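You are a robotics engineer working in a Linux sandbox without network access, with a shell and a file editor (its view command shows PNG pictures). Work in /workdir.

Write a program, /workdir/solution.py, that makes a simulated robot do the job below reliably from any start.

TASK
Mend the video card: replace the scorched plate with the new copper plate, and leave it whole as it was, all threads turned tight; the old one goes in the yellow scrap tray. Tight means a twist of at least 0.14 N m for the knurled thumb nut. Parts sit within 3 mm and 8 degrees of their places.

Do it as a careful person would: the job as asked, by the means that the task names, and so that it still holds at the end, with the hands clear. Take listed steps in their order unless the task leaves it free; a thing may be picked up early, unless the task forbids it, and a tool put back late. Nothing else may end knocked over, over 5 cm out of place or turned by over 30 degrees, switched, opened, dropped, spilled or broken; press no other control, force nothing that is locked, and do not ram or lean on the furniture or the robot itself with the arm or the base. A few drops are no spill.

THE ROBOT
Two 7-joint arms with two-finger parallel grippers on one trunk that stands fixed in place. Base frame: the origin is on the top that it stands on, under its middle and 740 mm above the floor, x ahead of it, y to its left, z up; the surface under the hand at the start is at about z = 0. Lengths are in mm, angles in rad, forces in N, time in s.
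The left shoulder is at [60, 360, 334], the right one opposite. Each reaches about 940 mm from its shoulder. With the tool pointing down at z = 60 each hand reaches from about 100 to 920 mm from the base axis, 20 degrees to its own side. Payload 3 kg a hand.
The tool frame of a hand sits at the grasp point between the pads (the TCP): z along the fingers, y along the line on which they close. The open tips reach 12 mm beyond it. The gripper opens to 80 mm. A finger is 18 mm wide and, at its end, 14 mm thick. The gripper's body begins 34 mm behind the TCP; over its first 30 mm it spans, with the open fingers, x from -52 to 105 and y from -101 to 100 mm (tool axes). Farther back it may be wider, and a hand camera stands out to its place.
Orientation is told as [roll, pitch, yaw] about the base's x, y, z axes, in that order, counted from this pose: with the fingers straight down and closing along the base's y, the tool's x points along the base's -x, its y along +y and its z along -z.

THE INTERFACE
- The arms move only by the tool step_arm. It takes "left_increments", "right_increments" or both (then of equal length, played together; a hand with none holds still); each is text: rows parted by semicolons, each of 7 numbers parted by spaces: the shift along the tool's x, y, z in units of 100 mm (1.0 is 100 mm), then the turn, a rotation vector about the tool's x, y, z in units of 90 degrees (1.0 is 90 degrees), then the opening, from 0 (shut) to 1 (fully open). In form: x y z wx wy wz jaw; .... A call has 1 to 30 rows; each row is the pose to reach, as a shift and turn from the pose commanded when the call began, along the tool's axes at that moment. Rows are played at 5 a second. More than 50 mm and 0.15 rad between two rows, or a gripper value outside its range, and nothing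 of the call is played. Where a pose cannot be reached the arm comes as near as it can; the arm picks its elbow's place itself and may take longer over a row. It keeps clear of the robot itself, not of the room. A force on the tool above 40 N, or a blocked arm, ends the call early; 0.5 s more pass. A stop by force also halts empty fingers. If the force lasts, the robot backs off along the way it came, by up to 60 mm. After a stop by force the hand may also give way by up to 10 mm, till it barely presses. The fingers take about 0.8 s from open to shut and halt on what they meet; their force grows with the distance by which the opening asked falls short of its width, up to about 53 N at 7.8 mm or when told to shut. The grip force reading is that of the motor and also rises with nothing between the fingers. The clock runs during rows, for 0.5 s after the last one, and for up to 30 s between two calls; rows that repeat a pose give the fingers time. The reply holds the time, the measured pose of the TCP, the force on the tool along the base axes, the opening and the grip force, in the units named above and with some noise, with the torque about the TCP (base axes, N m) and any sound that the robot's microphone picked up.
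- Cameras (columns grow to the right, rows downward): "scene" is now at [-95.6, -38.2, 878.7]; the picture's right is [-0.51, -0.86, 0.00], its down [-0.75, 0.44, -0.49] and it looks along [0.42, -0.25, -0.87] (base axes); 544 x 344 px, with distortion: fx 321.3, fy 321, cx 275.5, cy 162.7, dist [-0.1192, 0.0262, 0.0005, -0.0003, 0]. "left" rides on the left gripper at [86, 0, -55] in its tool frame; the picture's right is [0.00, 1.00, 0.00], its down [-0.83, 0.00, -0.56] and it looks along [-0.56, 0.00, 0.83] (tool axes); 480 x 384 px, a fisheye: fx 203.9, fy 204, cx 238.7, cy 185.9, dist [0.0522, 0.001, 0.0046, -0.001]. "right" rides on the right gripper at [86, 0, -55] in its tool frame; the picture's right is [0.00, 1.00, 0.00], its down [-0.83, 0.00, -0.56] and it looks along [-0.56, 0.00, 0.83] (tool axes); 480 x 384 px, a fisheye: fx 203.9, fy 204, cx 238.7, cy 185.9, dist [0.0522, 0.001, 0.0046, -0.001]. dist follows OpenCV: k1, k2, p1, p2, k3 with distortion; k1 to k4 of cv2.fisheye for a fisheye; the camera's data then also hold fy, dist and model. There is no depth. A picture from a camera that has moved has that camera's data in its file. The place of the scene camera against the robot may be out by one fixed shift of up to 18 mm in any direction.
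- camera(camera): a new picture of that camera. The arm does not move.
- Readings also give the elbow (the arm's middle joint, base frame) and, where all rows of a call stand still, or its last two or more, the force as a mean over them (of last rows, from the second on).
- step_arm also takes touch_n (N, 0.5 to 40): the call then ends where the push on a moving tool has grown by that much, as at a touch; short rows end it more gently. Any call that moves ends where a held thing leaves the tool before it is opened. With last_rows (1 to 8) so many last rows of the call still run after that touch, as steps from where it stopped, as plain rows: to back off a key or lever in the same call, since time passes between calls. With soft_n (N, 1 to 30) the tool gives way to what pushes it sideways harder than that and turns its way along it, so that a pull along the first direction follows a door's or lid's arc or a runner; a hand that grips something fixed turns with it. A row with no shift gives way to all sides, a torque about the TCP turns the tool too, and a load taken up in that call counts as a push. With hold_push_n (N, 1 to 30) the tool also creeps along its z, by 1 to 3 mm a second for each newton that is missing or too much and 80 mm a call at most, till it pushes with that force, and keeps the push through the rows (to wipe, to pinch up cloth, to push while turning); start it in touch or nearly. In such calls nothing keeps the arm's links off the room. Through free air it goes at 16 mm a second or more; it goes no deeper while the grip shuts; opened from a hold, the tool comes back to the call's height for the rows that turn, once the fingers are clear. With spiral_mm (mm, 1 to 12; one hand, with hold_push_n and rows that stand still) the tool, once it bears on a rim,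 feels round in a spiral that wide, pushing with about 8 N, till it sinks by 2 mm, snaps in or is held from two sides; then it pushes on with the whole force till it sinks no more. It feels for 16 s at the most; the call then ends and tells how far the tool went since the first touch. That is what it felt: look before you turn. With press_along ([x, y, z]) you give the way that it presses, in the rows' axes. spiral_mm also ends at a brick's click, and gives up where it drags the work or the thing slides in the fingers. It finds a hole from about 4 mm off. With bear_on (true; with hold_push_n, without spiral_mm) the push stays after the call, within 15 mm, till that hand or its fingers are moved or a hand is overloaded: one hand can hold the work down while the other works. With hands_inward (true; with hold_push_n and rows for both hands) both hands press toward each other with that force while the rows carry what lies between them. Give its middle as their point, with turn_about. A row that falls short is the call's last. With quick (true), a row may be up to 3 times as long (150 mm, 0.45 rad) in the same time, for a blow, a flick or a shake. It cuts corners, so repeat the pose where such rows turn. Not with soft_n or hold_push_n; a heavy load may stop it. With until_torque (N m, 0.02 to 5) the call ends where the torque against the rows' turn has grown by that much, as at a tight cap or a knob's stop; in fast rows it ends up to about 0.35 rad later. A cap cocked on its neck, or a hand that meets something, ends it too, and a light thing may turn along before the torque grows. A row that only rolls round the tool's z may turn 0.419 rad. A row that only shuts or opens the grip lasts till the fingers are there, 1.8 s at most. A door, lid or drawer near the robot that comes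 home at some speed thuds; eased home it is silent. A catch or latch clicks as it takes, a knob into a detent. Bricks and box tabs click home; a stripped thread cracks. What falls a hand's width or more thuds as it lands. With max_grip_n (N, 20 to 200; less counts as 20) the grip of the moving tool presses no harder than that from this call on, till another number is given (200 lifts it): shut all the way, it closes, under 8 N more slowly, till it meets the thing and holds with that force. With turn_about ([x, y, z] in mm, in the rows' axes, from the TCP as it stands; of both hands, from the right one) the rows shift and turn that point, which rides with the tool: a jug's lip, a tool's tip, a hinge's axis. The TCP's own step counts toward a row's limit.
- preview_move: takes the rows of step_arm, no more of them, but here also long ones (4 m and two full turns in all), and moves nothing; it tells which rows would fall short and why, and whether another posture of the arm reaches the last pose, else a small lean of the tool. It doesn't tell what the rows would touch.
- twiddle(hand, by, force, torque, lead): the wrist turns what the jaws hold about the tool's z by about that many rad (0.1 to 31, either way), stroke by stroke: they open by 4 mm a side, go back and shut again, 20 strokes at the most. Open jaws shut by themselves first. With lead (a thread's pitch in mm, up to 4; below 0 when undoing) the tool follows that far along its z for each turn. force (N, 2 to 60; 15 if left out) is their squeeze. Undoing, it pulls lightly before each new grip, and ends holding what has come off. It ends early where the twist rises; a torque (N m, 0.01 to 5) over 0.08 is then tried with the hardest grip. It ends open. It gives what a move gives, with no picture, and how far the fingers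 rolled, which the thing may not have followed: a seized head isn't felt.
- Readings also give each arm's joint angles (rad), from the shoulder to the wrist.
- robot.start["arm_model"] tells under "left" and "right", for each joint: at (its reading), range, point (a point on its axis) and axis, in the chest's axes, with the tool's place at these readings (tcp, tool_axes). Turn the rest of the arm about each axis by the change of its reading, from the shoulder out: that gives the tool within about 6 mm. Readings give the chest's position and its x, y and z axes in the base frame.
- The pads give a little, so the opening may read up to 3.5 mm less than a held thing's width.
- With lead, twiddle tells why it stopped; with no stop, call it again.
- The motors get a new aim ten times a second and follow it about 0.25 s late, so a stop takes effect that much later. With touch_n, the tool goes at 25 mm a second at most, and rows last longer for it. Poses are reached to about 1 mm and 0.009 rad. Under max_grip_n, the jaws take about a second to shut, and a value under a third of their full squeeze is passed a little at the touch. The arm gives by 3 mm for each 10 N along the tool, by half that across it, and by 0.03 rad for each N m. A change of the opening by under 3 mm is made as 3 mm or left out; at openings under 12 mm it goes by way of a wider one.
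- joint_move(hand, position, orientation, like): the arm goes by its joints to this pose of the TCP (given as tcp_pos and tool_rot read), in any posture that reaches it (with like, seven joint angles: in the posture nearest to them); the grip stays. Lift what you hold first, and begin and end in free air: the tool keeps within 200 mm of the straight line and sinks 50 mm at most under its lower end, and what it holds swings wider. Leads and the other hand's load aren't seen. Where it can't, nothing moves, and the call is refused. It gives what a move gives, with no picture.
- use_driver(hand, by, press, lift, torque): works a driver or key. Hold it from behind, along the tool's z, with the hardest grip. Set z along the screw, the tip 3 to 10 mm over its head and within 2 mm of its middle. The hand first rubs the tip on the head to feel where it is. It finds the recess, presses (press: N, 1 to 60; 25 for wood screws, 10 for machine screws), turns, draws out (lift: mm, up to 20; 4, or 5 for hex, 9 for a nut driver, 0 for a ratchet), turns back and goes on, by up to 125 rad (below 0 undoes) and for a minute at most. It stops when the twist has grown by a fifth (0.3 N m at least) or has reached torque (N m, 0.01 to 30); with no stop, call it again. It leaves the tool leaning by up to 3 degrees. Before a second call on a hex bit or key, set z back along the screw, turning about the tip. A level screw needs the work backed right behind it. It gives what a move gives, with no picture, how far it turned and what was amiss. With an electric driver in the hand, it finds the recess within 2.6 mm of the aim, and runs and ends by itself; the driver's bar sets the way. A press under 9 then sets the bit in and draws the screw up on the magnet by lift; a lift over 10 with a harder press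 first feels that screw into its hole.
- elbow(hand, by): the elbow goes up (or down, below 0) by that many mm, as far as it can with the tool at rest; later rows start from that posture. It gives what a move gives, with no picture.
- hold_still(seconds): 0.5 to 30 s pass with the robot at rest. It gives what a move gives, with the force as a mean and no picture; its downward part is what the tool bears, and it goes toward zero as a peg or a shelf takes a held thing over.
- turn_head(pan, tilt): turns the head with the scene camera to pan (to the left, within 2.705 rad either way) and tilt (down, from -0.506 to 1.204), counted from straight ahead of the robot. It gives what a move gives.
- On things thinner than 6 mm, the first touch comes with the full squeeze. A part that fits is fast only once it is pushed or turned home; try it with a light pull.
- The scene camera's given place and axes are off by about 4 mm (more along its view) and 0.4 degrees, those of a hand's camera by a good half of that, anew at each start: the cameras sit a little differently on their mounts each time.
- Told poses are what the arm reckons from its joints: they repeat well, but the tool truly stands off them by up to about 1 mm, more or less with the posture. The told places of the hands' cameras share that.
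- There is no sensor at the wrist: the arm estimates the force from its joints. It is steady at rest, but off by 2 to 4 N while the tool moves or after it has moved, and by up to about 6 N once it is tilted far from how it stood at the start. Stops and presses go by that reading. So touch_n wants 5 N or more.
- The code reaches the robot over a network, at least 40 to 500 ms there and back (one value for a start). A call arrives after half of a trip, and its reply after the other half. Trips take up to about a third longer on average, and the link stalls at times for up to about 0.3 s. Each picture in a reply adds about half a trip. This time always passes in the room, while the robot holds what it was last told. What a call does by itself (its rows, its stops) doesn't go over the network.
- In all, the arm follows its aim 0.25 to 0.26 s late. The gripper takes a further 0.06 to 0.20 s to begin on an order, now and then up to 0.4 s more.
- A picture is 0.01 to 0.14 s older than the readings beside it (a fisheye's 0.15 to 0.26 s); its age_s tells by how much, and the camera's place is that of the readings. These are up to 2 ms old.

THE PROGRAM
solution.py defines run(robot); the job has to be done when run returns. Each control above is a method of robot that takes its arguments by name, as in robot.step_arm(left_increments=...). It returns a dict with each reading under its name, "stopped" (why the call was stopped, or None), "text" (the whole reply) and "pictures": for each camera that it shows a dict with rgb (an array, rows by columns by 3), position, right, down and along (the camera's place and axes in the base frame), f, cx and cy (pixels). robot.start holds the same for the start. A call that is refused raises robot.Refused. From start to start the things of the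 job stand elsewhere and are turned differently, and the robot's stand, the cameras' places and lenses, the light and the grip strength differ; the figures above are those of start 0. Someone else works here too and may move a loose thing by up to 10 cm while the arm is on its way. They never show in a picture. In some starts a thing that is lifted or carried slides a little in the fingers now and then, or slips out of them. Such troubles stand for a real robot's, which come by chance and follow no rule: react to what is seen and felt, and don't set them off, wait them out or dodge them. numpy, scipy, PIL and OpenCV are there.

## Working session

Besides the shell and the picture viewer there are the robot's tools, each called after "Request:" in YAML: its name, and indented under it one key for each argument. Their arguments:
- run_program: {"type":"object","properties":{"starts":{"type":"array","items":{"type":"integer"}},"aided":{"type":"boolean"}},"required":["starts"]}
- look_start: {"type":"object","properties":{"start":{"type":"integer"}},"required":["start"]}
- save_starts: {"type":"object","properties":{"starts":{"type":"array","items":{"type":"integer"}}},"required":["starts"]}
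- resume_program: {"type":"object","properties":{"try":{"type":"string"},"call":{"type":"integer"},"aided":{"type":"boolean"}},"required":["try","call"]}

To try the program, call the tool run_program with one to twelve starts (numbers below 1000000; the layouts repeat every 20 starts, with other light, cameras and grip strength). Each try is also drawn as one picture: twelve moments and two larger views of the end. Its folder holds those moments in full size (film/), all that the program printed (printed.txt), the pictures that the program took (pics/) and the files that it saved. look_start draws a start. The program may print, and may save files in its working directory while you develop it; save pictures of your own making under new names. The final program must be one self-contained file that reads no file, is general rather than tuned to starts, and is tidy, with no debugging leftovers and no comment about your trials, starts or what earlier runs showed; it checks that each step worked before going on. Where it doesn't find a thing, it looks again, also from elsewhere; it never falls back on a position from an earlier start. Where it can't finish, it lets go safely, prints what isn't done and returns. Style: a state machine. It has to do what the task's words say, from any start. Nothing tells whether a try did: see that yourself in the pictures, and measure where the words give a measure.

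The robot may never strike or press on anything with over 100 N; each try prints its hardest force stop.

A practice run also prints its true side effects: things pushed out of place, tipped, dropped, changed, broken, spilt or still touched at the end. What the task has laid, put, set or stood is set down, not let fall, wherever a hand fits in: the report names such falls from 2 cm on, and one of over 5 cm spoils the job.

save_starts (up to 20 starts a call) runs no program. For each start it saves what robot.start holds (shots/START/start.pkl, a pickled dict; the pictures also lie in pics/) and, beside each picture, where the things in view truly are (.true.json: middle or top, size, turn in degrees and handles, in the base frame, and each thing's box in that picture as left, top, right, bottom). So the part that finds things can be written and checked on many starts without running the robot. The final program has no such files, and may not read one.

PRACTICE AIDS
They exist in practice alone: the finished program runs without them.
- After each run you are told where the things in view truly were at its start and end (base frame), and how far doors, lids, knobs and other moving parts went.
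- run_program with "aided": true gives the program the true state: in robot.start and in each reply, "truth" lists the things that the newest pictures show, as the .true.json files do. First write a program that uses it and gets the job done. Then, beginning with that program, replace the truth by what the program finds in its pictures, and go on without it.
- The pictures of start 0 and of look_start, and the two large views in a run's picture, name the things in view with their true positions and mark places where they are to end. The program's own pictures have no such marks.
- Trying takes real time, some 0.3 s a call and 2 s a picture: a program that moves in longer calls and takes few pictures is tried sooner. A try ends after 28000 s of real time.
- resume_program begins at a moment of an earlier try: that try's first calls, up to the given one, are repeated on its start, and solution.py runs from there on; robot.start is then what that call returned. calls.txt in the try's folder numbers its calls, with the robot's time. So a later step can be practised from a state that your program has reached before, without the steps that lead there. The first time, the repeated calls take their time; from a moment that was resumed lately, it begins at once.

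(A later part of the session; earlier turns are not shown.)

```bash
cd /workdir; grep -n "^==\|PRINT" runs/046_start148/trace.txt; grep "picture.*nut" runs/046_start148/trace.txt | cut -c1-150 | head -24; cat dev/slips.py | head -40
```

```text
1:== SURVEY None right t0
46:== UNDO_NUT first nut left t47
82:== PARK_NUT first nut left t138
93:== UNDO_NUT second nut left t154
132:== PARK_NUT second nut left t255
141:== PARK_COOLER shroud left t269
165:== PARK_COOLER heat sink left t304
189:== SCRAP_OLD_PLATE scorched plate left t338
216:== FIT_NEW_PLATE copper plate left t372
246:== SEAT_COOLER heat sink left t401
280:== SEAT_COOLER shroud left t440
316:== SET_NUT second nut left t485
324:PRINT Trouble at "put the thumb nuts back": the second nut is not where it was.
325:== RECOVER second nut left t497
502:== SET_NUT second nut left t524
505:PRINT Trouble at "put the thumb nuts back": the arm found no way.
506:== RECOVER second nut left t524
760:PRINT Trouble at "put things right after a trouble": the arm found no way.
761:== RECOVER second nut left t584
1014:== SET_NUT second nut left t598
1017:PRINT Trouble at "put the thumb nuts back": the arm found no way.
1018:== RECOVER second nut left t598
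1332:PRINT Trouble at "put things right after a trouble": the arm found no way.
1333:== RECOVER second nut left t633
1623:== SET_NUT second nut left t676
1626:PRINT Trouble at "put the thumb nuts back": the arm found no way.
1627:== RECOVER second nut left t676
1934:PRINT Trouble at "put things right after a trouble": the arm found no way.
1935:== RECOVER second nut left t717
2294:== SET_NUT second nut right t862
2297:PRINT Trouble at "put the thumb nuts back": the arm found no way.
2298:== RECOVER second nut right t862
2657:PRINT Trouble at "put things right after a trouble": the arm found no way.
2664:PRINT Not done: put the thumb nuts back; turn the thumb nuts tight; check the card.
   #42 picture 9 nut [195.0, 156.0, 64.0] y-90.0 t0; nut [195.0, -16.0, 64.0] y-90.0 t0
   #68 picture 10 nut [195.0, 156.0, 64.0] y-90.0 t0; nut [195.0, -16.0, 88.0] y5.0 t0
   #75 picture 11 nut [195.0, 156.0, 64.0] y-90.0 t0; nut [316.0, -95.0, 12.0] y-10.0 t0
   #84 picture 12 nut [195.0, 156.0, 64.0] y-90.0 t0; nut [316.0, -95.0, 12.0] y-10.0 t0
   #110 picture 13 nut [195.0, 156.0, 89.0] y8.0 t0; nut [316.0, -95.0, 12.0] y-10.0 t0
   #117 picture 14 nut [75.0, 145.0, 12.0] y-37.0 t0; nut [316.0, -95.0, 12.0] y-10.0 t0
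   #257 picture 39 nut [26.0, 75.0, 9.0] y61.0 t90; nut [316.0, -95.0, 12.0] y-10.0 t0
   #266 picture 40 nut [26.0, 74.0, 9.0] y61.0 t90; nut [316.0, -95.0, 12.0] y-10.0 t0
   #270 picture 41 nut [26.0, 74.0, 9.0] y61.0 t90; nut [316.0, -95.0, 12.0] y-10.0 t0
   #274 picture 42 nut [26.0, 74.0, 9.0] y61.0 t90; nut [316.0, -95.0, 12.0] y-10.0 t0
   #278 picture 43 nut [26.0, 74.0, 9.0] y61.0 t90; nut [316.0, -95.0, 12.0] y-10.0 t0
   #300 picture 44 nut [26.0, 74.0, 9.0] y61.0 t90; nut [316.0, -95.0, 12.0] y-10.0 t0
   #305 picture 45 nut [26.0, 74.0, 9.0] y61.0 t90; nut [316.0, -95.0, 12.0] y-10.0 t0
   #316 picture 46 nut [26.0, 74.0, 9.0] y61.0 t90; nut [316.0, -95.0, 12.0] y-10.0 t0
   #321 picture 47 nut [26.0, 74.0, 9.0] y61.0 t90; nut [316.0, -95.0, 12.0] y-10.0 t0
   #326 picture 48 nut [26.0, 74.0, 9.0] y61.0 t90; nut [316.0, -95.0, 12.0] y-10.0 t0
   #330 picture 49 nut [26.0, 74.0, 9.0] y61.0 t90; nut [316.0, -95.0, 12.0] y-10.0 t0
   #333 picture 50 nut [26.0, 74.0, 9.0] y61.0 t90; nut [316.0, -95.0, 12.0] y-10.0 t0
   #337 picture 51 nut [26.0, 74.0, 9.0] y61.0 t90; nut [316.0, -95.0, 12.0] y-10.0 t0
   #341 picture 52 nut [26.0, 74.0, 9.0] y61.0 t90; nut [316.0, -95.0, 12.0] y-10.0 t0
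   #346 picture 53 nut [26.0, 74.0, 9.0] y61.0 t90; nut [316.0, -95.0, 12.0] y-10.0 t0
   #350 picture 54 nut [26.0, 74.0, 9.0] y61.0 t90; nut [316.0, -95.0, 12.0] y-10.0 t0
   #355 picture 55 nut [26.0, 74.0, 9.0] y61.0 t90; nut [316.0, -95.0, 12.0] y-10.0 t0
   #386 picture 56 nut [26.0, 74.0, 9.0] y61.0 t90; nut [316.0, -95.0, 12.0] y-10.0 t0
import glob,re,sys
n=0
for f in sorted(glob.glob('/workdir/runs/0[2-9][0-9]_*/trace.txt')):
    L=open(f).read().split('\n')
    if any('STRESS' in l for l in L): continue
    n+=1
    for i,l in enumerate(L):
        if l.startswith('PRINT') and ('slipped out' in l or 'not where it was' in l or 'held up on' in l):
            name=re.search(r'": the (.*?) (slipped|is not|was held)',l).group(1)
            key={'heat sink':'sink','copper plate':'copper','scorched plate':'scorched'}.get(name,name.split()[-1])
            last=[x for x in L[max(0,i-4):i] if re.match(r' +#\d+ t',x)]
            pos=re.search(r'\[[-\d., ]+\]',last[-1]).group(0) if last else ''
            pic=next((x for x in L[i:i+40] if 'picture' in x),'')
            print(f.split('/')[-2],l.split('"')[1][:22].ljust(22),l.split('": the ')[1][:30].ljust(30),pos,'->',[p.strip() for p in pic.split('picture')[-1].split(';') if key in p])
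print(n)
```

```bash
cd /workdir; python3 dev/slips.py | grep -v "043_\|044_\|045_" | cut -c1-210 | tail -75
```

```text
033_start1 put the heat sink and  shroud slipped out of the fing [232.3, -251.6, 106.5] -> ['shroud [204.0, -237.0, 29.0] y-105.0 t35']
033_start102 take the shroud and th shroud slipped out of the fing [247.2, -279.0, 78.3] -> ['shroud [245.0, -280.0, 38.0] y-90.0 t0']
033_start104 put the thumb nuts bac second nut is not where it was [375.5, 331.7, 57.9] -> ['38 nut [331.0, 356.0, 9.0] y-122.0 t90', 'nut [428.0, 321.0, 12.0] y143.0 t0']
033_start105 take the thumb nuts of first nut was held up on its w [196.2, -15.5, 90.8] -> ['11 nut [195.0, 156.0, 64.0] y-90.0 t0', 'nut [195.0, -16.0, 68.0] y5.0 t0']
033_start105 put things right after first nut was held up on its w [197.5, -15.0, 90.3] -> ['11 nut [195.0, 156.0, 64.0] y-90.0 t0', 'nut [195.0, -16.0, 68.0] y5.0 t0']
033_start105 put things right after first nut was held up on its w [198.3, -14.9, 90.4] -> ['11 nut [195.0, 156.0, 64.0] y-90.0 t0', 'nut [195.0, -16.0, 68.0] y5.0 t0']
033_start105 put things right after first nut was held up on its w [199.5, -14.2, 90.3] -> ['11 nut [195.0, 156.0, 64.0] y-90.0 t0', 'nut [195.0, -16.0, 68.0] y5.0 t0']
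033_start105 put things right after first nut was held up on its w [199.4, -14.7, 90.3] -> ['11 nut [195.0, 156.0, 64.0] y-90.0 t0', 'nut [195.0, -16.0, 68.0] y5.0 t0']
033_start105 put things right after first nut slipped out of the f [199.3, -21.9, 92.9] -> ['11 nut [195.0, 156.0, 64.0] y-90.0 t0', 'nut [195.0, -16.0, 68.0] y5.0 t0']
033_start113 fit the copper plate   copper plate is not where it w [293.6, -384.0, 114.5] -> ['29 copper [240.0, -380.0, 19.0] y-90.0 t6']
033_start113 put the thumb nuts bac second nut slipped out of the  [243.8, -161.6, 54.5] -> ['54 nut [234.0, -152.0, 9.0] y-27.0 t90']
033_start16 put the thumb nuts bac first nut is not where it was. [466.4, -54.8, 57.8] -> ['54 nut [35.0, -185.0, 63.0] y-63.0 t0', 'nut [519.0, -128.0, 9.0] y60.0 t90']
033_start3 fit the copper plate   copper plate slipped out of th [247.1, -332.8, 94.1] -> []
033_start3 fit the copper plate   copper plate slipped out of th [231.0, -374.9, 94.4] -> ['32 copper [216.0, -393.0, 11.0] y27.0 t163']
033_start3 put the thumb nuts bac first nut slipped out of the f [350.4, -451.2, 54.8] -> ['52 nut [245.0, -194.0, 64.0] y-36.0 t0', 'nut [327.0, -435.0, 9.0] y-122.0 t90']
034_start0 take the shroud and th heat sink slipped out of the f [320.8, -280.5, 78.1] -> ['19 sink [353.0, -280.0, 19.0] y-90.0 t173']
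034_start1 put the heat sink and  shroud slipped out of the fing [245.2, -228.4, 108.1] -> ['shroud [345.0, -274.0, 29.0] y-104.0 t90']
034_start12 fit the copper plate   copper plate slipped out of th [194.2, 70.7, 61.4] -> ['27 copper [188.0, 37.0, 19.0] y101.0 t170']
034_start13 take the shroud and th shroud slipped out of the fing [188.7, -525.1, 108.4] -> ['shroud [249.0, -447.0, 34.0] y-140.0 t25']
034_start15 put the scorched plate scorched plate slipped out of  [118.5, -101.7, 124.5] -> ['22 scorched [158.0, -106.0, 6.0] y99.0 t172']
034_start15 put the scorched plate scorched plate is not where it [158.0, -106.0, 42.5] -> []
034_start15 fit the copper plate   copper plate slipped out of th [217.7, -78.1, 115.0] -> ['45 copper [198.0, -77.0, 14.0] y37.0 t19']
034_start19 take the shroud and th shroud slipped out of the fing [195.6, -27.8, 106.7] -> ['shroud [195.0, -30.0, 38.0] y-90.0 t0']
034_start19 put the thumb nuts bac first nut slipped out of the f [239.0, -144.5, 88.8] -> ['52 nut [195.0, 56.0, 63.0] y-155.0 t0', 'nut [257.0, -154.0, 12.0] y-2.0 t0']
034_start2 put the scorched plate scorched plate slipped out of  [268.1, -334.5, 91.8] -> ['22 scorched [253.0, -333.0, 15.0] y87.0 t180']
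034_start2 put things right after heat sink slipped out of the f [253.4, -244.4, 109.3] -> []
034_start5 put the thumb nuts bac second nut slipped out of the  [194.1, 156.0, 92.4] -> ['39 nut [138.0, 87.0, 9.0] y175.0 t90', 'nut [315.0, -95.0, 12.0] y11.0 t0']
034_start7 put the heat sink and  heat sink slipped out of the f [195.5, 70.3, 93.6] -> ['31 sink [221.0, 67.0, 29.0] y-90.0 t14']
034_start7 put the thumb nuts bac first nut slipped out of the f [278.0, -70.9, 66.6] -> ['50 nut [195.0, 156.0, 64.0] y-131.0 t0', 'nut [273.0, -71.0, 9.0] y63.0 t90']
034_start9 take the thumb nuts of first nut slipped out of the f [223.2, 122.6, 92.0] -> ['11 nut [319.0, 255.0, 64.0] y-135.0 t0', 'nut [219.0, 124.0, 64.0] y-52.0 t0']
034_start9 take the thumb nuts of second nut slipped out of the  [339.3, 346.6, 54.3] -> ['20 nut [338.0, 335.0, 12.0] y-111.0 t0', 'nut [257.0, 45.0, 12.0] y-66.0 t0']
034_start9 take the shroud and th shroud slipped out of the fing [258.7, 194.1, 106.2] -> ['shroud [258.0, 194.0, 38.0] y-135.0 t0']
036_start120 put the heat sink and  shroud is not where it was.    [233.7, -15.6, 64.6] -> ['shroud [274.0, -15.0, 15.0] y-150.0 t0']
036_start124 put the thumb nuts bac second nut is not where it was [227.6, 566.3, 58.5] -> ['38 nut [164.0, 517.0, 9.0] y-38.0 t90', 'nut [345.0, 364.0, 12.0] y-15.0 t0']
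036_start124 put things right after second nut is not where it was [370.6, 472.4, 114.3] -> ['45 nut [369.0, 478.0, 9.0] y-166.0 t90', 'nut [345.0, 364.0, 12.0] y-15.0 t0']
036_start124 put things right after second nut is not where it was [416.0, 432.3, 114.8] -> ['53 nut [410.0, 434.0, 9.0] y-105.0 t90', 'nut [345.0, 364.0, 12.0] y-15.0 t0']
036_start131 take the thumb nuts of first nut slipped out of the f [294.5, -498.6, 78.7] -> ['11 nut [245.0, -294.0, 64.0] y-90.0 t0', 'nut [204.0, -563.0, 9.0] y-60.0 t90']
036_start136 take the thumb nuts of first nut slipped out of the f [255.3, -49.7, 56.3] -> ['11 nut [35.0, -185.0, 64.0] y45.0 t0', 'nut [255.0, -32.0, 9.0] y135.0 t90']
036_start136 take the shroud and th shroud slipped out of the fing [94.7, -123.6, 94.0] -> ['shroud [95.0, -124.0, 38.0] y45.0 t0']
036_start136 put the thumb nuts bac first nut is not where it was. [259.1, -28.5, 55.7] -> ['61 nut [35.0, -185.0, 64.0] y-32.0 t0', 'nut [286.0, -117.0, 9.0] y43.0 t90']
036_start136 put things right after first nut is not where it was. [269.2, -108.1, 114.4] -> ['77 nut [35.0, -185.0, 64.0] y-32.0 t0', 'nut [276.0, -108.0, 9.0] y105.0 t90']
036_start136 put things right after first nut is not where it was. [301.2, -45.6, 115.1] -> ['85 nut [35.0, -185.0, 64.0] y-32.0 t0', 'nut [308.0, -48.0, 9.0] y75.0 t90']
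036_start138 put the heat sink and  shroud is not where it was.    [260.8, -636.5, 65.2] -> ['shroud [247.0, -776.0, 15.0] y-90.0 t0']
036_start139 put the thumb nuts bac first nut is not where it was. [315.9, -194.1, 57.9] -> ['43 nut [195.0, 56.0, 64.0] y-51.0 t0', 'nut [247.0, -202.0, 9.0] y-16.0 t90']
039_start109 put the thumb nuts bac second nut is not where it was [228.6, 565.6, 58.3] -> ['38 nut [241.0, 482.0, 9.0] y41.0 t90', 'nut [353.0, 354.0, 12.0] y-81.0 t0']
039_start109 put things right after second nut is not where it was [352.8, 443.1, 114.9] -> ['46 nut [349.0, 442.0, 9.0] y105.0 t90', 'nut [353.0, 354.0, 12.0] y-81.0 t0']
039_start113 put the thumb nuts bac second nut slipped out of the  [349.3, -544.7, 51.6] -> ['47 nut [351.0, -544.0, 12.0] y21.0 t0', 'nut [366.0, -467.0, 12.0] y0.0 t0']
039_start113 put the thumb nuts bac first nut is not where it was. [365.8, -467.5, 58.2] -> ['57 nut [245.0, -294.0, 64.0] y-94.0 t0', 'nut [421.0, -532.0, 9.0] y-60.0 t90']
039_start122 put the thumb nuts bac second nut is not where it was [172.7, -86.5, 58.1] -> ['47 nut [145.0, -130.0, 9.0] y109.0 t90', 'nut [260.0, -674.0, 12.0] y-45.0 t0']
039_start136 put the heat sink and  shroud slipped out of the fing [385.3, -77.3, 68.1] -> ['shroud [427.0, -59.0, 15.0] y58.0 t0']
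039_start139 put the heat sink and  shroud is not where it was.    [256.9, 195.5, 62.7] -> ['shroud [174.0, 166.0, 15.0] y-31.0 t0']
040_start106 take the thumb nuts of first nut slipped out of the f [191.0, 76.2, 88.3] -> ['11 nut [319.0, 255.0, 64.0] y-135.0 t0', 'nut [123.0, 197.0, 10.0] y9.0 t69']
040_start106 put the thumb nuts bac first nut is not where it was. [125.6, 187.3, 59.4] -> ['56 nut [319.0, 255.0, 64.0] y156.0 t0', 'nut [123.0, 197.0, 10.0] y9.0 t69']
040_start106 put things right after first nut slipped out of the f  -> ['74 nut [319.0, 255.0, 64.0] y156.0 t0', 'nut [215.0, -753.0, 438.0] y-3.0 t72']
040_start107 take the shroud and th shroud slipped out of the fing [195.4, 71.3, 106.2] -> ['shroud [196.0, 70.0, 38.0] y-90.0 t0']
040_start113 put the scorched plate scorched plate slipped out of  [300.4, -487.7, 96.0] -> ['40 scorched [326.0, -471.0, 3.0] y-86.0 t0']
040_start122 put the thumb nuts bac second nut is not where it was [173.4, -86.2, 58.3] -> ['42 nut [95.0, -111.0, 9.0] y37.0 t90', 'nut [243.0, -673.0, 12.0] y-75.0 t0']
040_start135 put the thumb nuts bac second nut is not where it was [-219.7, -326.6, 58.2] -> ['52 nut [-251.0, -404.0, 12.0] y70.0 t0', 'nut [268.0, -202.0, 12.0] y75.0 t0']
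040_start57 put the scorched plate tray is not where it was.      [360.4, -667.1, 57.1] -> ['tray [366.0, -668.0, 12.0] y-90.0 t0']
042_start106 take the shroud and th shroud slipped out of the fing [332.6, 347.8, 106.4] -> ['shroud [259.0, 377.0, 15.0] y-144.0 t180']
042_start113 take the thumb nuts of second nut slipped out of the  [244.5, -107.6, 56.1] -> ['14 nut [244.0, -138.0, 12.0] y-28.0 t0']
042_start113 fit the copper plate   copper plate slipped out of th [216.3, -454.9, 94.6] -> ['30 copper [192.0, -505.0, 6.0] y-156.0 t9']
042_start122 put the thumb nuts bac second nut is not where it was [173.6, -88.1, 58.0] -> ['39 nut [251.0, -48.0, 9.0] y-9.0 t90', 'nut [242.0, -673.0, 12.0] y-76.0 t0']
042_start125 take the shroud and th shroud slipped out of the fing [315.5, 296.2, 67.9] -> ['shroud [298.0, 264.0, 15.0] y-84.0 t0']
042_start136 put the thumb nuts bac second nut is not where it was [182.7, -188.5, 58.3] -> ['50 nut [162.0, -289.0, 9.0] y-116.0 t90', 'nut [267.0, -41.0, 12.0] y52.0 t0']
046_start106 put the thumb nuts bac second nut is not where it was [354.7, 354.4, 57.9] -> ['40 nut [389.0, 291.0, 9.0] y-158.0 t90', 'nut [184.0, 15.0, 12.0] y-19.0 t0']
046_start106 put things right after second nut is not where it was [362.9, 380.4, 114.8] -> ['55 nut [356.0, 382.0, 9.0] y-105.0 t90', 'nut [184.0, 15.0, 12.0] y-19.0 t0']
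046_start106 put things right after second nut is not where it was [383.7, 390.9, 115.0] -> ['63 nut [378.0, 389.0, 9.0] y-75.0 t90', 'nut [184.0, 15.0, 12.0] y-19.0 t0']
046_start131 take the shroud and th heat sink slipped out of the f [349.8, -426.6, 55.3] -> ['20 sink [336.0, -383.0, 10.0] y-88.0 t0']
046_start131 put the heat sink and  shroud slipped out of the fing [216.7, -143.5, 50.0] -> ['shroud [186.0, -122.0, 15.0] y-29.0 t0']
046_start131 put the thumb nuts bac first nut slipped out of the f [364.4, -544.0, 53.1] -> ['58 nut [245.0, -294.0, 63.0] y180.0 t0', 'nut [365.0, -543.0, 12.0] y-67.0 t0']
046_start136 fit the copper plate   copper plate slipped out of th [100.5, -120.9, 65.1] -> ['37 copper [95.0, -114.0, 20.0] y24.0 t6']
046_start140 put the thumb nuts bac second nut is not where it was [275.9, -97.9, 57.8] -> ['39 nut [342.0, -169.0, 9.0] y72.0 t90', 'nut [350.0, -445.0, 12.0] y-45.0 t0']
046_start148 put the thumb nuts bac second nut is not where it was [76.0, 137.7, 58.0] -> ['40 nut [26.0, 74.0, 9.0] y61.0 t90', 'nut [316.0, -95.0, 12.0] y-10.0 t0']
154
```

```bash
cd /workdir; awk '/== SET_NUT second/{c++} c>=1' runs/046_start106/trace.txt | grep -v "fit .* [234] \[" | grep -v "joint_move\|rows3  \[.* 1[45][0-9]\.[0-9]\]" | awk '/== TIGHTEN/{exit} {print}' | sed 's/; nut \[184.0.*//' | sed -E 's/ Mz [-0-9.]+ w ([0-9.]+) \[[^]]*\]/ w \1/' | cut -c1-170 | grep -v "picture 4[0-9]\|picture 5[0-2]"; ls -la runs/046_start106; cat dev/reachmc.py
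```

```text
== SET_NUT second nut left t539
  plans 671 3.2s [-1.1  -0.92  1.5   2.93  1.35  0.96  0.99] slack 9.0
   #286 t552 l rows5  [354.7, 354.4, 57.9] [-0.002, -0.002, 1.832] F [2.3, -2.5, 0.0] w 38.3  
   #287 picture 39 nut [389.0, 291.0, 9.0] y-158.0 t90
  fit NUT 1 [354.73 354.22  24.     0.     0.    44.99] q0.00 moved [-0. -0.  0.  0.  0.  0.]
PRINT Trouble at "put the thumb nuts back": the second nut is not where it was.
== RECOVER second nut left t552
   #288 t553 l rows3  [354.7, 354.4, 57.9] [-0.002, -0.002, 1.832] F [2.4, -2.6, 0.1] w 66.3  
   #289 t555 l rows3  [354.5, 354.4, 115.3] [-0.002, -0.002, 1.832] F [1.5, 0.2, -3.1] w 66.3  
  plans 64 0.0s [-1.14 -0.85  1.38  2.83  1.14  0.94  1.07] slack 33.5
== SET_NUT second nut left t570
  plans 0 0.0s
  plans 0 0.0s
PRINT Trouble at "put the thumb nuts back": the arm found no way.
== RECOVER second nut left t570
  plans 72 0.0s [-0.95 -0.82  1.38  2.82  1.12  0.92 -1.77] slack 31.1
  plans 166 2.0s [-1.08 -0.84  1.56  2.81  1.28  0.89 -3.41] slack 9.0
   #321 t657 l rows5  [389.7, 290.8, 54.0] [0.0, 0.002, -2.763] F [2.3, -2.9, 0.5] w 38.0  
  fit LYING_NUT 1 [390.28 288.22  19.     0.     0.   -68.14] q0.74 moved [ 0.04 -0.39  0.   -0.    0.    0.27]
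   #323 t658 l rows4  [389.2, 291.5, 42.3] [0.0, 0.002, -2.763] F [2.5, -0.8, -1.0] w 41.9  
   #324 t661 l rows11 {'touch_n': 7} [388.9, 291.1, 15.3] [0.0, 0.002, -2.763] F [2.4, -2.1, -0.2] w 41.9  
   #325 t664 l rows3 {'max_grip_n': 20} [388.8, 291.0, 15.2] [0.0, 0.002, -2.763] F [2.3, -1.9, -0.1] w 23.8  
   #326 t665 l rows3 {'max_grip_n': 200} [388.8, 291.0, 15.2] [0.0, 0.002, -2.763] F [2.5, -2.1, -0.2] w 23.8  
   #327 t667 l rows9 {'touch_n': 14, 'max_grip_n': 200} [388.9, 291.1, 52.8] [0.0, 0.002, -2.763] F [3.3, -2.8, -2.1] w 23.8  
  fit LYING_NUT 1 [392.04 288.23  58.13   0.02   0.01 -68.33] q0.89 moved [ 0.83  1.52  1.53  0.01  0.02 -0.02]
  slide 2.17 [  0.35   3.    -3.8  127.22 127.22   0.13]
  plans 5 0.1s [-1.35 -0.75  1.91  2.75  1.46  0.7  -3.53] slack 17.5
   #330 t670 l rows7  [426.2, 324.0, 53.1] [-0.002, 0.003, -2.36] F [2.5, -3.5, -0.4] w 23.8  
   #331 t672 l rows9 {'touch_n': 6} [426.3, 323.7, 24.8] [-0.002, 0.003, -2.36] F [0.6, -4.3, 1.0] w 23.8  
   #332 t675 l rows16 {'touch_n': 6} [426.0, 323.7, 15.0] [-0.002, 0.003, -2.362] F [1.0, -2.7, 3.4] w 23.8  stopped in row 9 (left hand): the force on the tool changed b
   #333 t676 l rows3  [426.0, 323.7, 15.0] [-0.002, 0.003, -2.362] F [1.2, -2.5, 3.2] w 41.6  
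   #334 t679 l rows12  [426.0, 323.8, 114.6] [-0.002, 0.003, -2.362] F [1.5, -1.3, -1.5] w 41.6  
  fit LYING_NUT 1 [428.71 322.23  19.     0.     0.   -45.16] q0.79 moved [-0.06  0.55  0.    0.    0.    0.17]
== SET_NUT second nut left t679
  plans 118 2.4s [-1.61 -0.62  1.91  2.45  0.29  1.06 -0.81] slack 21.7
   #340 t689 l rows5  [430.6, 320.1, 55.9] [0.0, 0.62, -0.789] F [2.6, -3.1, 1.1] w 37.6  
  fit LYING_NUT 1 [429.33 321.91  19.     0.     0.   -46.82] q0.78 moved [ 0.67  0.22  0.    0.    0.   -1.66]
   #342 t690 l rows1  [430.7, 320.1, 44.0] [-0.002, 0.619, -0.813] F [2.1, -1.6, 0.7] w 37.6  
   #343 t693 l rows11 {'touch_n': 7} [431.3, 319.8, 16.9] [0.0, 0.618, -0.813] F [3.7, -2.9, 0.6] w 37.6  
   #344 t696 l rows3 {'max_grip_n': 20} [431.1, 320.1, 16.8] [0.0, 0.618, -0.813] F [3.1, -2.8, 1.7] w 18.2  
   #345 t697 l rows3 {'max_grip_n': 200} [431.1, 320.1, 16.8] [0.0, 0.618, -0.813] F [3.2, -2.9, 1.6] w 17.8  
   #346 t699 l rows9 {'touch_n': 14, 'max_grip_n': 200} [431.2, 319.9, 54.8] [0.0, 0.618, -0.813] F [1.7, -4.5, 1.2] w 17.8  
  fit LYING_NUT 1 [429.15 322.21  57.91  -0.    -0.01 -46.56] q0.73 moved [-0.56  0.1   0.91  0.   -0.01  0.02]
  slide 1.07 [  3.34   0.    -0.33   0.   144.59   0.  ]
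  plans 4 0.2s [-1.76 -0.73  2.12  2.42  0.4   0.94 -0.85] slack 24.5
   #349 t706 l rows27  [325.0, 260.9, 99.6] [0.0, -0.951, -2.353] F [0.7, -2.6, -0.8] w 17.8  
   #350 picture 53 nut [320.0, 256.0, 93.0] y-157.0 t0
  fit LYING_NUT 1 [ 326.9   263.08   96.25 -100.64  -41.86 -100.78] q0.53 moved [-0.83 -0.19  0.68 -0.01 -0.02  0.01]
   #351 t708 l rows5  [325.0, 261.2, 111.4] [0.0, -0.951, -2.353] F [-0.6, -2.7, 0.0] w 17.8  
  slide inf [ 17.17  -0.     9.55  -0.   144.59   0.  ]
PRINT Trouble at "put the thumb nuts back": the second nut slid in the fingers.
== RECOVER second nut left t708
  plans 5 0.4s [-2.27 -0.23  2.29  2.64  0.79  1.31 -2.99] slack 44.2
   #353 t715 l rows30  [362.1, 380.4, 55.1] [-0.001, 0.618, -0.271] F [0.3, -3.8, 0.6] w 17.8  
   #354 t716 l rows1  [362.2, 380.6, 55.0] [-0.002, 0.618, -0.262] F [0.4, -4.2, -0.3] w 17.8  
   #355 t718 l rows9 {'touch_n': 6} [362.5, 380.5, 26.4] [-0.002, 0.618, -0.262] F [1.3, -3.1, 1.7] w 17.8  
   #356 t721 l rows16 {'touch_n': 6} [362.4, 380.5, 17.0] [-0.002, 0.618, -0.263] F [3.0, -3.4, 2.2] w 17.8  stopped in row 8 (left hand): the force on the tool changed b
   #357 t722 l rows3  [362.4, 380.5, 16.9] [-0.002, 0.618, -0.262] F [3.0, -3.2, 2.0] w 38.0  
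   #358 t725 l rows12  [362.9, 380.4, 114.8] [-0.002, 0.618, -0.262] F [1.2, -3.4, 0.2] w 38.0  
   #359 picture 54 nut [356.0, 382.0, 9.0] y-105.0 t90
  fit LYING_NUT 1 [344.07 388.85  19.     0.     0.   -12.  ] q0.33 moved [-0.34  3.31  0.   -0.    0.    3.  ]
PRINT Trouble at "put things right after a trouble": the second nut is not where it was.
== RECOVER second nut left t725
  plans 60 0.0s [-1.2  -0.89  1.37  2.86  1.17  0.97 -1.13] slack 27.8
   #364 picture 55 nut [356.0, 382.0, 9.0] y-105.0 t90
   #367 picture 56 nut [356.0, 382.0, 9.0] y-105.0 t90
   #371 picture 57 nut [356.0, 382.0, 9.0] y-105.0 t90
   #374 picture 58 nut [356.0, 382.0, 9.0] y-105.0 t90
== SET_NUT second nut left t745
  plans 76 2.2s [-1.55 -1.39  1.69  2.48  0.95  1.68 -1.09] slack 19.9
   #378 t780 l rows5  [361.9, 381.3, 55.9] [0.0, 0.677, -0.244] F [3.1, -1.1, 2.1] w 37.6  
   #379 picture 59 nut [356.0, 382.0, 9.0] y-105.0 t90
  fit LYING_NUT 1 [360.13 381.52  19.     0.     0.   -14.75] q0.85 moved [ 0.75 -0.09  0.    0.    0.   -0.82]
   #380 t781 l rows1  [362.0, 381.3, 43.9] [0.002, 0.691, -0.25] F [1.1, -0.4, 1.3] w 37.6  
   #381 t784 l rows11 {'touch_n': 7} [362.8, 381.0, 17.2] [0.002, 0.725, -0.26] F [1.8, -3.4, -0.8] w 37.6  
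   #382 t786 l rows3 {'max_grip_n': 20} [362.8, 381.1, 17.1] [0.002, 0.725, -0.26] F [1.8, -3.2, -0.8] w 18.2  
   #383 t787 l rows3 {'max_grip_n': 200} [362.8, 381.1, 17.1] [0.002, 0.725, -0.26] F [1.8, -3.3, -0.9] w 17.8  
   #384 t790 l rows9 {'touch_n': 14, 'max_grip_n': 200} [362.4, 380.8, 55.4] [0.0, 0.725, -0.26] F [3.0, -2.7, -0.2] w 17.8  
   #385 picture 60 nut [356.0, 383.0, 48.0] y-105.0 t90
  fit LYING_NUT 1 [360.12 381.71  57.6    0.     0.   -14.92] q0.62 moved [ 0.26  0.29  0.3   0.    0.   -0.02]
  slide 0.40 [  3.27   0.     0.36   0.   138.46   0.  ]
  plans 3 0.2s [-1.63 -1.35  1.86  2.44  0.99  1.55 -1.03] slack 19.2
   #387 t796 l rows27  [321.8, 263.2, 94.3] [-0.007, -0.847, -1.829] F [1.2, -3.4, -2.5] w 17.8  
   #388 picture 61 nut [320.0, 256.0, 87.0] y-128.0 t0
  fit LYING_NUT 1 [322.47 265.19  90.91 -80.39 -61.3  -80.02] q0.47 moved [-0.69  0.15  0.2   0.01  0.   -0.  ]
   #389 t798 l rows6  [321.1, 263.0, 111.0] [-0.007, -0.847, -1.829] F [0.9, -3.1, -3.6] w 17.8  
  slide inf [ 16.01   0.08  11.62   0.   138.46   0.  ]
PRINT Trouble at "put the thumb nuts back": the second nut slid in the fingers.
== RECOVER second nut left t798
  plans 3 0.2s [-1.51 -0.67  1.57  2.85  1.4   1.56 -2.97] slack 28.3
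   #391 t806 l rows30  [383.8, 390.5, 55.3] [-0.004, 0.726, 0.255] F [0.0, -3.0, 0.1] w 17.8  
   #392 t806 l rows1  [384.1, 390.6, 55.1] [-0.005, 0.726, 0.255] F [0.2, -2.9, -0.1] w 17.8  
   #393 t809 l rows9 {'touch_n': 6} [384.6, 391.3, 26.9] [-0.005, 0.726, 0.255] F [-0.4, -3.7, -1.1] w 17.8  
   #394 t811 l rows16 {'touch_n': 6} [384.0, 390.8, 16.9] [-0.005, 0.726, 0.253] F [1.8, -2.8, 0.9] w 17.8  stopped in row 9 (left hand): the force on the tool changed by
   #395 t813 l rows3  [384.0, 390.7, 16.9] [-0.005, 0.726, 0.253] F [1.8, -2.5, 0.6] w 38.0  
   #396 t816 l rows12  [383.7, 390.9, 115.0] [-0.002, 0.679, 0.259] F [2.0, -2.4, -2.4] w 38.0  
   #397 picture 62 nut [378.0, 389.0, 9.0] y-75.0 t90
  fit LYING_NUT 1 [374.65 388.48  19.     0.    -0.    14.78] q0.43 moved [10.06  0.04  0.    0.   -0.    0.09]
PRINT Trouble at "put things right after a trouble": the second nut is not where it was.
== RECOVER second nut left t816
  plans 72 0.0s [-1.2  -1.19  1.42  2.9   1.33  1.24 -0.69] slack 17.4
   #402 picture 63 nut [378.0, 389.0, 9.0] y-75.0 t90
   #405 picture 64 nut [378.0, 389.0, 9.0] y-75.0 t90
   #408 picture 65 nut [378.0, 389.0, 9.0] y-75.0 t90
   #413 picture 66 nut [378.0, 389.0, 9.0] y-75.0 t90
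== SET_NUT second nut left t838
  plans 105 2.1s [-1.79 -1.07  1.7   2.45  0.92  1.59 -0.65] slack 17.3
   #417 t870 l rows5  [383.0, 390.8, 55.8] [-0.003, 0.621, 0.258] F [1.0, -5.0, -1.2] w 38.3  
   #418 picture 67 nut [378.0, 389.0, 9.0] y-75.0 t90
  fit LYING_NUT 1 [381.59 390.03  19.    -0.     0.    15.97] q0.80 moved [ 0.74 -0.26  0.   -0.    0.    1.  ]
   #419 t871 l rows1  [383.8, 391.3, 44.0] [-0.002, 0.623, 0.277] F [0.2, -2.4, -1.0] w 38.3  
   #420 t874 l rows11 {'touch_n': 7} [384.0, 390.6, 17.4] [-0.003, 0.621, 0.276] F [1.2, -1.1, 1.5] w 38.3  
   #421 t876 l rows3 {'max_grip_n': 20} [384.0, 390.6, 17.4] [-0.003, 0.621, 0.276] F [1.3, -1.1, 1.6] w 18.2  
   #422 t878 l rows3 {'max_grip_n': 200} [384.0, 390.6, 17.4] [-0.003, 0.621, 0.276] F [1.3, -1.1, 1.7] w 17.8  
   #423 t880 l rows9 {'touch_n': 14, 'max_grip_n': 200} [383.7, 390.4, 55.5] [-0.003, 0.621, 0.276] F [1.7, -2.4, -1.3] w 17.8  
   #424 picture 68 nut [377.0, 389.0, 47.0] y-74.0 t90
  fit LYING_NUT 1 [380.95 389.91  57.86  -0.13  -0.03  15.87] q0.80 moved [-0.3   0.28  0.76  0.   -0.01 -0.04]
  slide 0.82 [  2.94   0.     0.14   0.   144.42   0.  ]
  plans 3 0.2s [-1.87 -1.16  1.86  2.42  1.07  1.55 -0.68] slack 25.5
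   #426 t887 l rows30  [325.9, 261.6, 99.6] [-0.005, -0.949, -2.355] F [1.0, -3.4, -2.5] w 17.8  
   #427 t888 l rows1  [325.9, 261.7, 99.5] [-0.007, -0.95, -2.353] F [1.1, -3.5, -2.5] w 17.8  
   #428 picture 69 nut [320.0, 256.0, 93.0] y-157.0 t0
  fit LYING_NUT 1 [ 327.73  263.68   95.81 -100.99  -41.43 -100.75] q0.71 moved [-1.22 -0.1   1.1  -0.   -0.03  0.01]
  slide 1.64 [  2.94   0.     0.14   0.   144.42   0.  ]
   #429 t890 l rows4 {'touch_n': 7, 'max_grip_n': 20} [325.0, 261.3, 86.9] [-0.007, -0.95, -2.353] F [-2.0, -3.4, -1.5] w 18.2  
   #430 t892 l rows8 {'touch_n': 5.0} [324.8, 261.1, 75.5] [-0.007, -0.951, -2.353] F [0.5, -4.3, -0.2] w 18.2  stopped in row 8 (left hand): the force on the tool change
  insert True over 1.03 [ 1.03 -0.15 -0.55 -0.05 -0.07  0.23]
   #431 t894 l rows3  [325.8, 261.5, 75.4] [-0.007, -0.949, -2.352] F [1.0, -2.9, -0.5] w 38.0  
   #432 t896 l rows6  [325.4, 261.3, 115.1] [0.005, -0.683, -2.36] F [0.4, -2.5, -1.3] w 38.0  
  plans 99 0.0s [-0.7  -0.85  1.38  2.84  1.14  0.95 -2.69] slack 28.4
   #437 picture 70 nut [319.0, 255.0, 68.0] y-158.0 t0
   #440 picture 71 nut [319.0, 255.0, 68.0] y-158.0 t0
   #443 picture 72 nut [319.0, 255.0, 68.0] y-158.0 t0
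   #446 picture 73 nut [319.0, 255.0, 68.0] y-158.0 t0
total 2228
drwxr-xr-x   2 agent agent    4096 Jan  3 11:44 .
drwxr-xr-x 216 agent agent   12288 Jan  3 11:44 ..
-rw-r--r--   1 agent agent   12729 Jan  1  1970 calls.txt
-rw-r--r--   1 agent agent 1561886 Jan  1  1970 film.png
-rw-r--r--   1 agent agent  329250 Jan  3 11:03 fits.pkl
-rw-r--r--   1 agent agent     565 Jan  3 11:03 printed.txt
-rw-r--r--   1 agent agent  118656 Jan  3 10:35 solution.py
-rw-r--r--   1 agent agent  229047 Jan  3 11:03 trace.txt
exec(open('/workdir/dev/dry.py').read().split("if __name__=='__main__' and")[0])
EXTRA=Kind((30, 20, 19), 2 * math.pi, (18, 12), pale, lying_nut_outline, (any_colour, whiteness),
   spares=[(level(-3 * math.sin(turn), 0, 0, turn), width, ((cost, 16, 0, 0.4), (cost, 16, 0, 0.7),(cost, 16, 0, -0.4),(cost, 16, 0, -0.7)))
                         for turn, width, cost in zip(np.arange(1, 8) * math.pi / 8, (26, 29, 29, 24, 29, 29, 26),
                                                      (24, 30, 26, 18, 26, 30, 24))])
LYING_NUT.spare_widths.update(EXTRA.spare_widths)
rng=np.random.default_rng(0)
for i in map(int,sys.argv[1].split(',')):
    job,card=dry(i,until=State.SET_NUT,verbose=False); h=job.hand; hand=job.arm.hand
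    job.room.joints={s:REST.copy() for s in SIDE}
    for nut in job.nuts:
        p0=nut.place.copy(); res=[]
        job.room.low.pop(nut.name,None)
        for k in range(60):
            a=rng.uniform(0,6.28); r=rng.uniform(60,105)
            place=level(p0[0,3]+r*math.cos(a),p0[1,3]+r*math.sin(a),19,rng.uniform(0,6.28))
            if min(s.ground_distance(place[:3,3]) for s in list(job.room.low.values())+job.room.tall)<18 or norm(place[:2,3]-COLUMNS,axis=-1).min()<85: continue
            nut.kind=LYING_NUT; nut.place=place
            def ok(grips): return any(h.taking_cost(nut,place,g)<math.inf for _,g in grips)
            h.variety=8
            c='p' if ok(LYING_NUT.grips) else 's' if ok(LYING_NUT.spare_grips) else 'x' if ok(EXTRA.spare_grips) else None
            if c is None:
                h.arm=job.arms[other(hand)]; c='o' if ok(LYING_NUT.grips+LYING_NUT.spare_grips+EXTRA.spare_grips) else 'N'; h.arm=job.arms[hand]
            res.append(c)
            if c in 'oN': print('      ',c,rep(place)[[0,1,5]].round())
        print(i,hand,nut.name,p0[:2,3].round(),{c:res.count(c) for c in 'psxoN'},flush=True)
        nut.kind=NUT; nut.put(p0)
```

```bash
cd /workdir; for f in runs/0[34][0-9]_*/trace.txt; do grep -B4 "slide inf" $f | grep "fit \|picture\|rows" | tail -n 100 | sed -E 's/ F \[.*//' | cut -c1-190 | sed "s|^|$(basename $(dirname $f))|"; done | grep -v "035_\|037_\|038_" | head -90
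```

```text
032_start102   #245 t620 r rows3 {'max_grip_n': 200} [252.2, -396.9, 23.3] [0.0, -0.119, 2.098]
032_start102   #246 t624 r rows17 {'touch_n': 14, 'max_grip_n': 200} [251.7, -397.2, 93.2] [0.014, -0.12, 2.094]
032_start102   #247 picture 27 nut [245.0, -194.0, 64.0] y-90.0 t0; nut [248.0, -393.0, 88.0] y-105.0 t9
032_start102  fit NUT 1 [ 251.56 -396.37  100.11   -0.52    0.62  -29.93] q0.40 moved [0.09 0.17 0.75 0.   0.01 0.  ]
032_start104   #479 t1128 l rows3 {'max_grip_n': 200} [241.9, 152.8, 69.7] [-0.044, 0.239, -0.773]
032_start104   #480 t1130 l rows5 {'touch_n': 14, 'max_grip_n': 200} [241.9, 152.5, 88.4] [-0.044, 0.239, -0.773]
032_start104   #481 picture 59 nut [319.0, 255.0, 64.0] y-134.0 t0; nut [240.0, 153.0, 78.0] y-2.0 t63
032_start104  fit LYING_NUT 1 [243.   150.96  81.27 -12.85 -25.45 -42.22] q0.42 moved [ 0.61 -0.05  0.93 -0.   -0.   -0.  ]
032_start105   #240 t642 r rows3 {'max_grip_n': 200} [168.1, -117.2, 16.9] [0.0, -0.42, 0.307]
032_start105   #241 t645 r rows9 {'touch_n': 14, 'max_grip_n': 200} [167.5, -117.2, 55.4] [0.0, -0.42, 0.307]
032_start105   #242 picture 51 nut [195.0, 156.0, 64.0] y-90.0 t0; nut [170.0, -116.0, 47.0] y108.0 t90
032_start105  fit LYING_NUT 1 [ 168.71 -116.82   49.61    0.01   -0.   -162.41] q0.33 moved [0.05 0.   1.86 0.   0.01 0.  ]
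032_start109   #155 t345 r rows3 {'max_grip_n': 200} [221.4, 173.3, 70.5] [0.288, 0.347, 1.019]
032_start109   #156 t347 r rows6 {'touch_n': 14, 'max_grip_n': 200} [220.5, 174.0, 91.1] [0.29, 0.348, 1.021]
032_start109   #157 picture 28 nut [319.0, 255.0, 64.0] y-135.0 t0; nut [221.0, 179.0, 81.0] y-50.0 t108
032_start109  fit LYING_NUT 1 [ 218.62  177.55   78.72   14.33   28.59 -127.45] q0.57 moved [ 0.53 -0.19 -0.25 -0.02 -0.03  0.08]
032_start109   #430 t1081 r rows3 {'max_grip_n': 200} [285.7, 230.5, 68.4] [0.061, -0.006, 2.194]
032_start109   #431 t1083 r rows6 {'touch_n': 14, 'max_grip_n': 200} [285.7, 230.6, 90.8] [0.063, -0.005, 2.194]
032_start109   #432 picture 68 nut [287.0, 228.0, 84.0] y86.0 t112; nut [197.0, 134.0, 64.0] y168.0 t0
032_start109  fit LYING_NUT 1 [286.06 229.28  82.7  -24.19  17.31 124.27] q0.58 moved [ 0.17 -0.03 -0.39 -0.01  0.    0.02]
032_start113   #289 t660 r rows3 {'max_grip_n': 200} [262.9, -573.7, 16.9] [-0.002, -0.424, -0.524]
032_start113   #290 t663 r rows10 {'touch_n': 14, 'max_grip_n': 200} [262.6, -573.5, 57.8] [0.0, -0.424, -0.524]
032_start113   #291 picture 45 nut [245.0, -294.0, 64.0] y-90.0 t0; nut [265.0, -574.0, 50.0] y-120.0 t90
032_start113  fit LYING_NUT 1 [ 263.92 -574.26   50.55   -0.01    0.01  149.98] q0.58 moved [0.09 0.   0.4  0.   0.01 0.01]
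033_start102   #115 t305 r rows6 {'touch_n': 12} [246.8, -365.3, 78.7] [0.002, -0.204, -2.489]
033_start102   #116 t307 r rows5 {'touch_n': 14, 'max_grip_n': 200} [246.9, -365.4, 94.2] [0.002, -0.204, -2.489]
033_start102   #117 picture 8 nut [245.0, -194.0, 64.0] y-90.0 t0; nut [246.0, -367.0, 88.0] y-75.0 t0
033_start102  fit NUT 1 [ 247.56 -362.54  106.89   -0.52   -0.08   -0.09] q0.55 moved [ 0.63  2.81  6.25 -0.29 -0.19 -0.  ]
033_start105   #68 t157 l rows6 {'touch_n': 12} [195.3, -16.0, 76.7] [-0.003, 0.002, 0.65]
033_start105   #69 t159 l rows5 {'touch_n': 14, 'max_grip_n': 200} [195.1, -15.9, 92.2] [-0.003, 0.002, 0.65]
033_start105   #70 picture 10 nut [195.0, 156.0, 64.0] y-90.0 t0; nut [195.0, -16.0, 68.0] y15.0 t0
033_start105  fit NUT 1 [195.11 -16.82  93.41  -0.43   0.7  134.74] q0.25 moved [-0.66  0.64 -6.79  0.24  0.37 -0.  ]
033_start3   #599 t1350 r rows3 {'max_grip_n': 200} [326.5, -437.4, 17.0] [-0.004, 0.623, -0.581]
033_start3   #600 t1352 r rows9 {'touch_n': 14, 'max_grip_n': 200} [326.6, -437.3, 54.8] [-0.004, 0.623, -0.581]
033_start3   #601 picture 65 nut [245.0, -194.0, 64.0] y-36.0 t0; nut [326.0, -436.0, 47.0] y-123.0 t90
033_start3  fit LYING_NUT 1 [ 324.86 -436.49   57.14    0.06    0.25  146.82] q0.50 moved [-0.31  0.28  0.34  0.    0.01 -0.02]
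034_start5   #404 t974 l rows9 {'touch_n': 14, 'max_grip_n': 200} [339.8, 232.5, 54.9] [0.0, 0.723, -2.637]
034_start5   #405 picture 64 nut [347.0, 236.0, 38.0] y145.0 t79; nut [315.0, -95.0, 12.0] y11.0 t0
034_start5  fit LYING_NUT 1 [ 342.2   233.8    56.8    -0.     -0.   -151.09] q0.13 moved [ 0.06  0.02 -0.    0.   -0.   -0.01]
034_start5   #406 t977 l rows6  [339.8, 232.4, 72.2] [0.002, 0.723, -2.637]
034_start7   #446 t978 l rows9 {'touch_n': 14, 'max_grip_n': 200} [273.1, -71.8, 54.6] [0.0, 0.622, -0.464]
034_start7   #447 picture 59 nut [195.0, 156.0, 64.0] y-131.0 t0; nut [272.0, -72.0, 47.0] y63.0 t90
034_start7  fit LYING_NUT 1 [270.95 -70.74  57.41  -0.03   0.01 153.42] q0.53 moved [-0.1   0.01  0.51  0.    0.02  0.  ]
034_start7   #448 t980 l rows6  [273.0, -71.5, 71.8] [0.0, 0.622, -0.464]
036_start120   #114 t293 r rows5 {'touch_n': 14, 'max_grip_n': 200} [245.2, -365.8, 93.7] [-0.002, -0.203, -2.494]
036_start120   #115 picture 7 nut [245.0, -194.0, 64.0] y-90.0 t0; nut [245.0, -366.0, 88.0] y-75.0 t0
036_start120  fit NUT 1 [ 246.   -366.64  101.75   -0.02    0.22   -0.42] q0.45 moved [ 0.78 -0.83  1.6  -0.    0.01 -0.  ]
036_start120   #116 t295 r rows6  [246.1, -366.0, 113.6] [-0.002, -0.203, -2.494]
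036_start124   #319 t674 l rows9  [322.5, 262.7, 93.8] [-0.001, -0.846, -1.831]
036_start124   #320 picture 43 nut [320.0, 255.0, 88.0] y-172.0 t0; nut [345.0, 364.0, 12.0] y-15.0 t0
036_start124  fit LYING_NUT 1 [323.07 264.98  90.47 -80.08 -61.44 -80.17] q0.47 moved [-0.93 -0.03  0.54 -0.    0.    0.01]
036_start124   #321 t676 l rows6  [321.9, 263.1, 111.3] [-0.003, -0.846, -1.831]
036_start124   #356 t765 l rows27  [325.7, 260.1, 94.0] [-0.005, -0.854, -2.353]
036_start124   #357 picture 51 nut [320.0, 255.0, 88.0] y157.0 t0; nut [345.0, 364.0, 12.0] y-15.0 t0
036_start124  fit LYING_NUT 1 [ 327.22  261.64   91.1  -101.    -41.6  -100.64] q0.47 moved [-0.6  -0.    0.17 -0.   -0.    0.  ]
036_start124   #358 t767 l rows6  [325.1, 260.5, 110.6] [-0.005, -0.854, -2.353]
036_start125   #350 t754 l rows9 {'touch_n': 14, 'max_grip_n': 200} [317.4, -94.1, 53.7] [-0.005, 0.003, -1.045]
036_start125   #351 picture 43 nut [195.0, 156.0, 64.0] y-103.0 t0; nut [317.0, -95.0, 35.0] y-15.0 t0
036_start125  fit NUT 1 [318.15 -95.25  64.03   0.83   0.21 120.12] q0.37 moved [-1.51 -0.02  2.04  0.21 -0.34  0.  ]
036_start125   #352 t757 l rows6  [316.4, -94.0, 73.4] [-0.005, 0.003, -1.045]
036_start136   #732 t1614 l rows19  [163.5, -69.3, 94.2] [0.0, -0.852, 2.351]
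036_start136   #733 picture 75 nut [35.0, -185.0, 64.0] y-32.0 t0; nut [158.0, -63.0, 88.0] y67.0 t0
036_start136  fit LYING_NUT 1 [165.1  -70.6   90.32 100.76 -42.08 100.55] q0.35 moved [-1.47 -0.22  0.16 -0.01 -0.    0.02]
036_start136   #734 t1617 l rows6  [163.6, -69.4, 110.6] [-0.001, -0.85, 2.351]
036_start136   #770 t1712 l rows19  [164.5, -62.2, 94.3] [-0.002, -0.848, -2.885]
036_start136   #771 picture 83 nut [35.0, -185.0, 64.0] y-32.0 t0; nut [157.0, -64.0, 88.0] y127.0 t0
036_start136  fit LYING_NUT 1 [ 166.99  -61.51   91.01 -119.48  -15.24 -119.44] q0.33 moved [-0.97 -0.03  0.18 -0.    0.    0.  ]
036_start136   #772 t1715 l rows6  [165.4, -62.2, 110.7] [-0.002, -0.848, -2.885]
039_start109   #311 t695 l rows27  [325.3, 259.9, 93.9] [0.002, -0.848, -2.358]
039_start109   #312 picture 44 nut [320.0, 254.0, 90.0] y-112.0 t0; nut [353.0, 354.0, 12.0] y-81.0 t0
039_start109  fit LYING_NUT 1 [ 326.87  261.91   91.43 -100.75  -41.77 -100.98] q0.38 moved [ 0.16 -0.31  0.13 -0.01 -0.    0.01]
039_start109   #313 t697 l rows6  [325.2, 259.9, 111.4] [0.0, -0.848, -2.358]
039_start113   #593 t1375 r rows9 {'touch_n': 14, 'max_grip_n': 200} [415.0, -534.8, 54.5] [0.002, 0.719, -2.642]
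039_start113   #594 picture 62 nut [245.0, -294.0, 64.0] y-94.0 t0; nut [420.0, -531.0, 47.0] y-62.0 t90
039_start113  fit LYING_NUT 1 [ 416.98 -532.65   56.3     0.03   -0.1  -151.39] q0.50 moved [-0.43 -0.94 -0.19 -0.01  0.01  0.06]
039_start113   #595 t1377 r rows6  [415.6, -535.0, 71.6] [0.002, 0.719, -2.642]
040_start106   #536 t1122 r rows10 {'touch_n': 14, 'max_grip_n': 200} [123.2, 195.4, 61.0] [0.14, 0.318, -0.293]
040_start106   #537 picture 73 nut [319.0, 255.0, 64.0] y156.0 t0; nut [122.0, 197.0, 52.0] y21.0 t69
040_start106  fit LYING_NUT 1 [122.69 197.04  61.74  24.13  -9.12 137.71] q0.42 moved [ 0.73 -0.81  0.37 -0.   -0.01  0.04]
040_start106   #538 t1124 r rows6  [123.6, 196.3, 78.2] [0.14, 0.318, -0.293]
040_start54   #352 t855 r rows9 {'touch_n': 14, 'max_grip_n': 200} [361.6, -545.1, 55.4] [-0.002, -0.119, -1.578]
040_start54   #353 picture 37 nut [362.0, -545.0, 51.0] y20.0 t0; nut [32.0, -620.0, 12.0] y-53.0 t0
040_start54  fit NUT 1 [ 360.1  -542.83   63.95   -0.05   -0.23   29.57] q0.55 moved [-0.36  2.44  1.25 -0.16 -0.31  0.  ]
040_start54   #354 t857 r rows6  [361.7, -544.8, 74.7] [-0.002, -0.119, -1.576]
041_start125   #150 t304 l rows4 {'touch_n': 14, 'max_grip_n': 200} [195.6, -14.9, 92.8] [-0.004, -0.003, -0.655]
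041_start125   #151 picture 11 nut [195.0, 156.0, 64.0] y-90.0 t0; nut [197.0, -17.0, 87.0] y31.0 t16
041_start125  fit NUT 1 [196.81 -14.32 104.98  -0.27   0.17 134.97] q0.45 moved [-0.49 -1.22  4.18 -0.17  0.05 -0.  ]
041_start125   #152 t306 l rows6  [195.7, -15.3, 112.6] [-0.003, -0.003, -0.653]
042_start118   #119 t321 r rows5 {'touch_n': 14, 'max_grip_n': 200} [242.3, -417.5, 93.9] [-0.002, -0.204, -2.878]
042_start118   #120 picture 10 nut [245.0, -244.0, 64.0] y-90.0 t0; nut [243.0, -417.0, 87.0] y-8.0 t4
```

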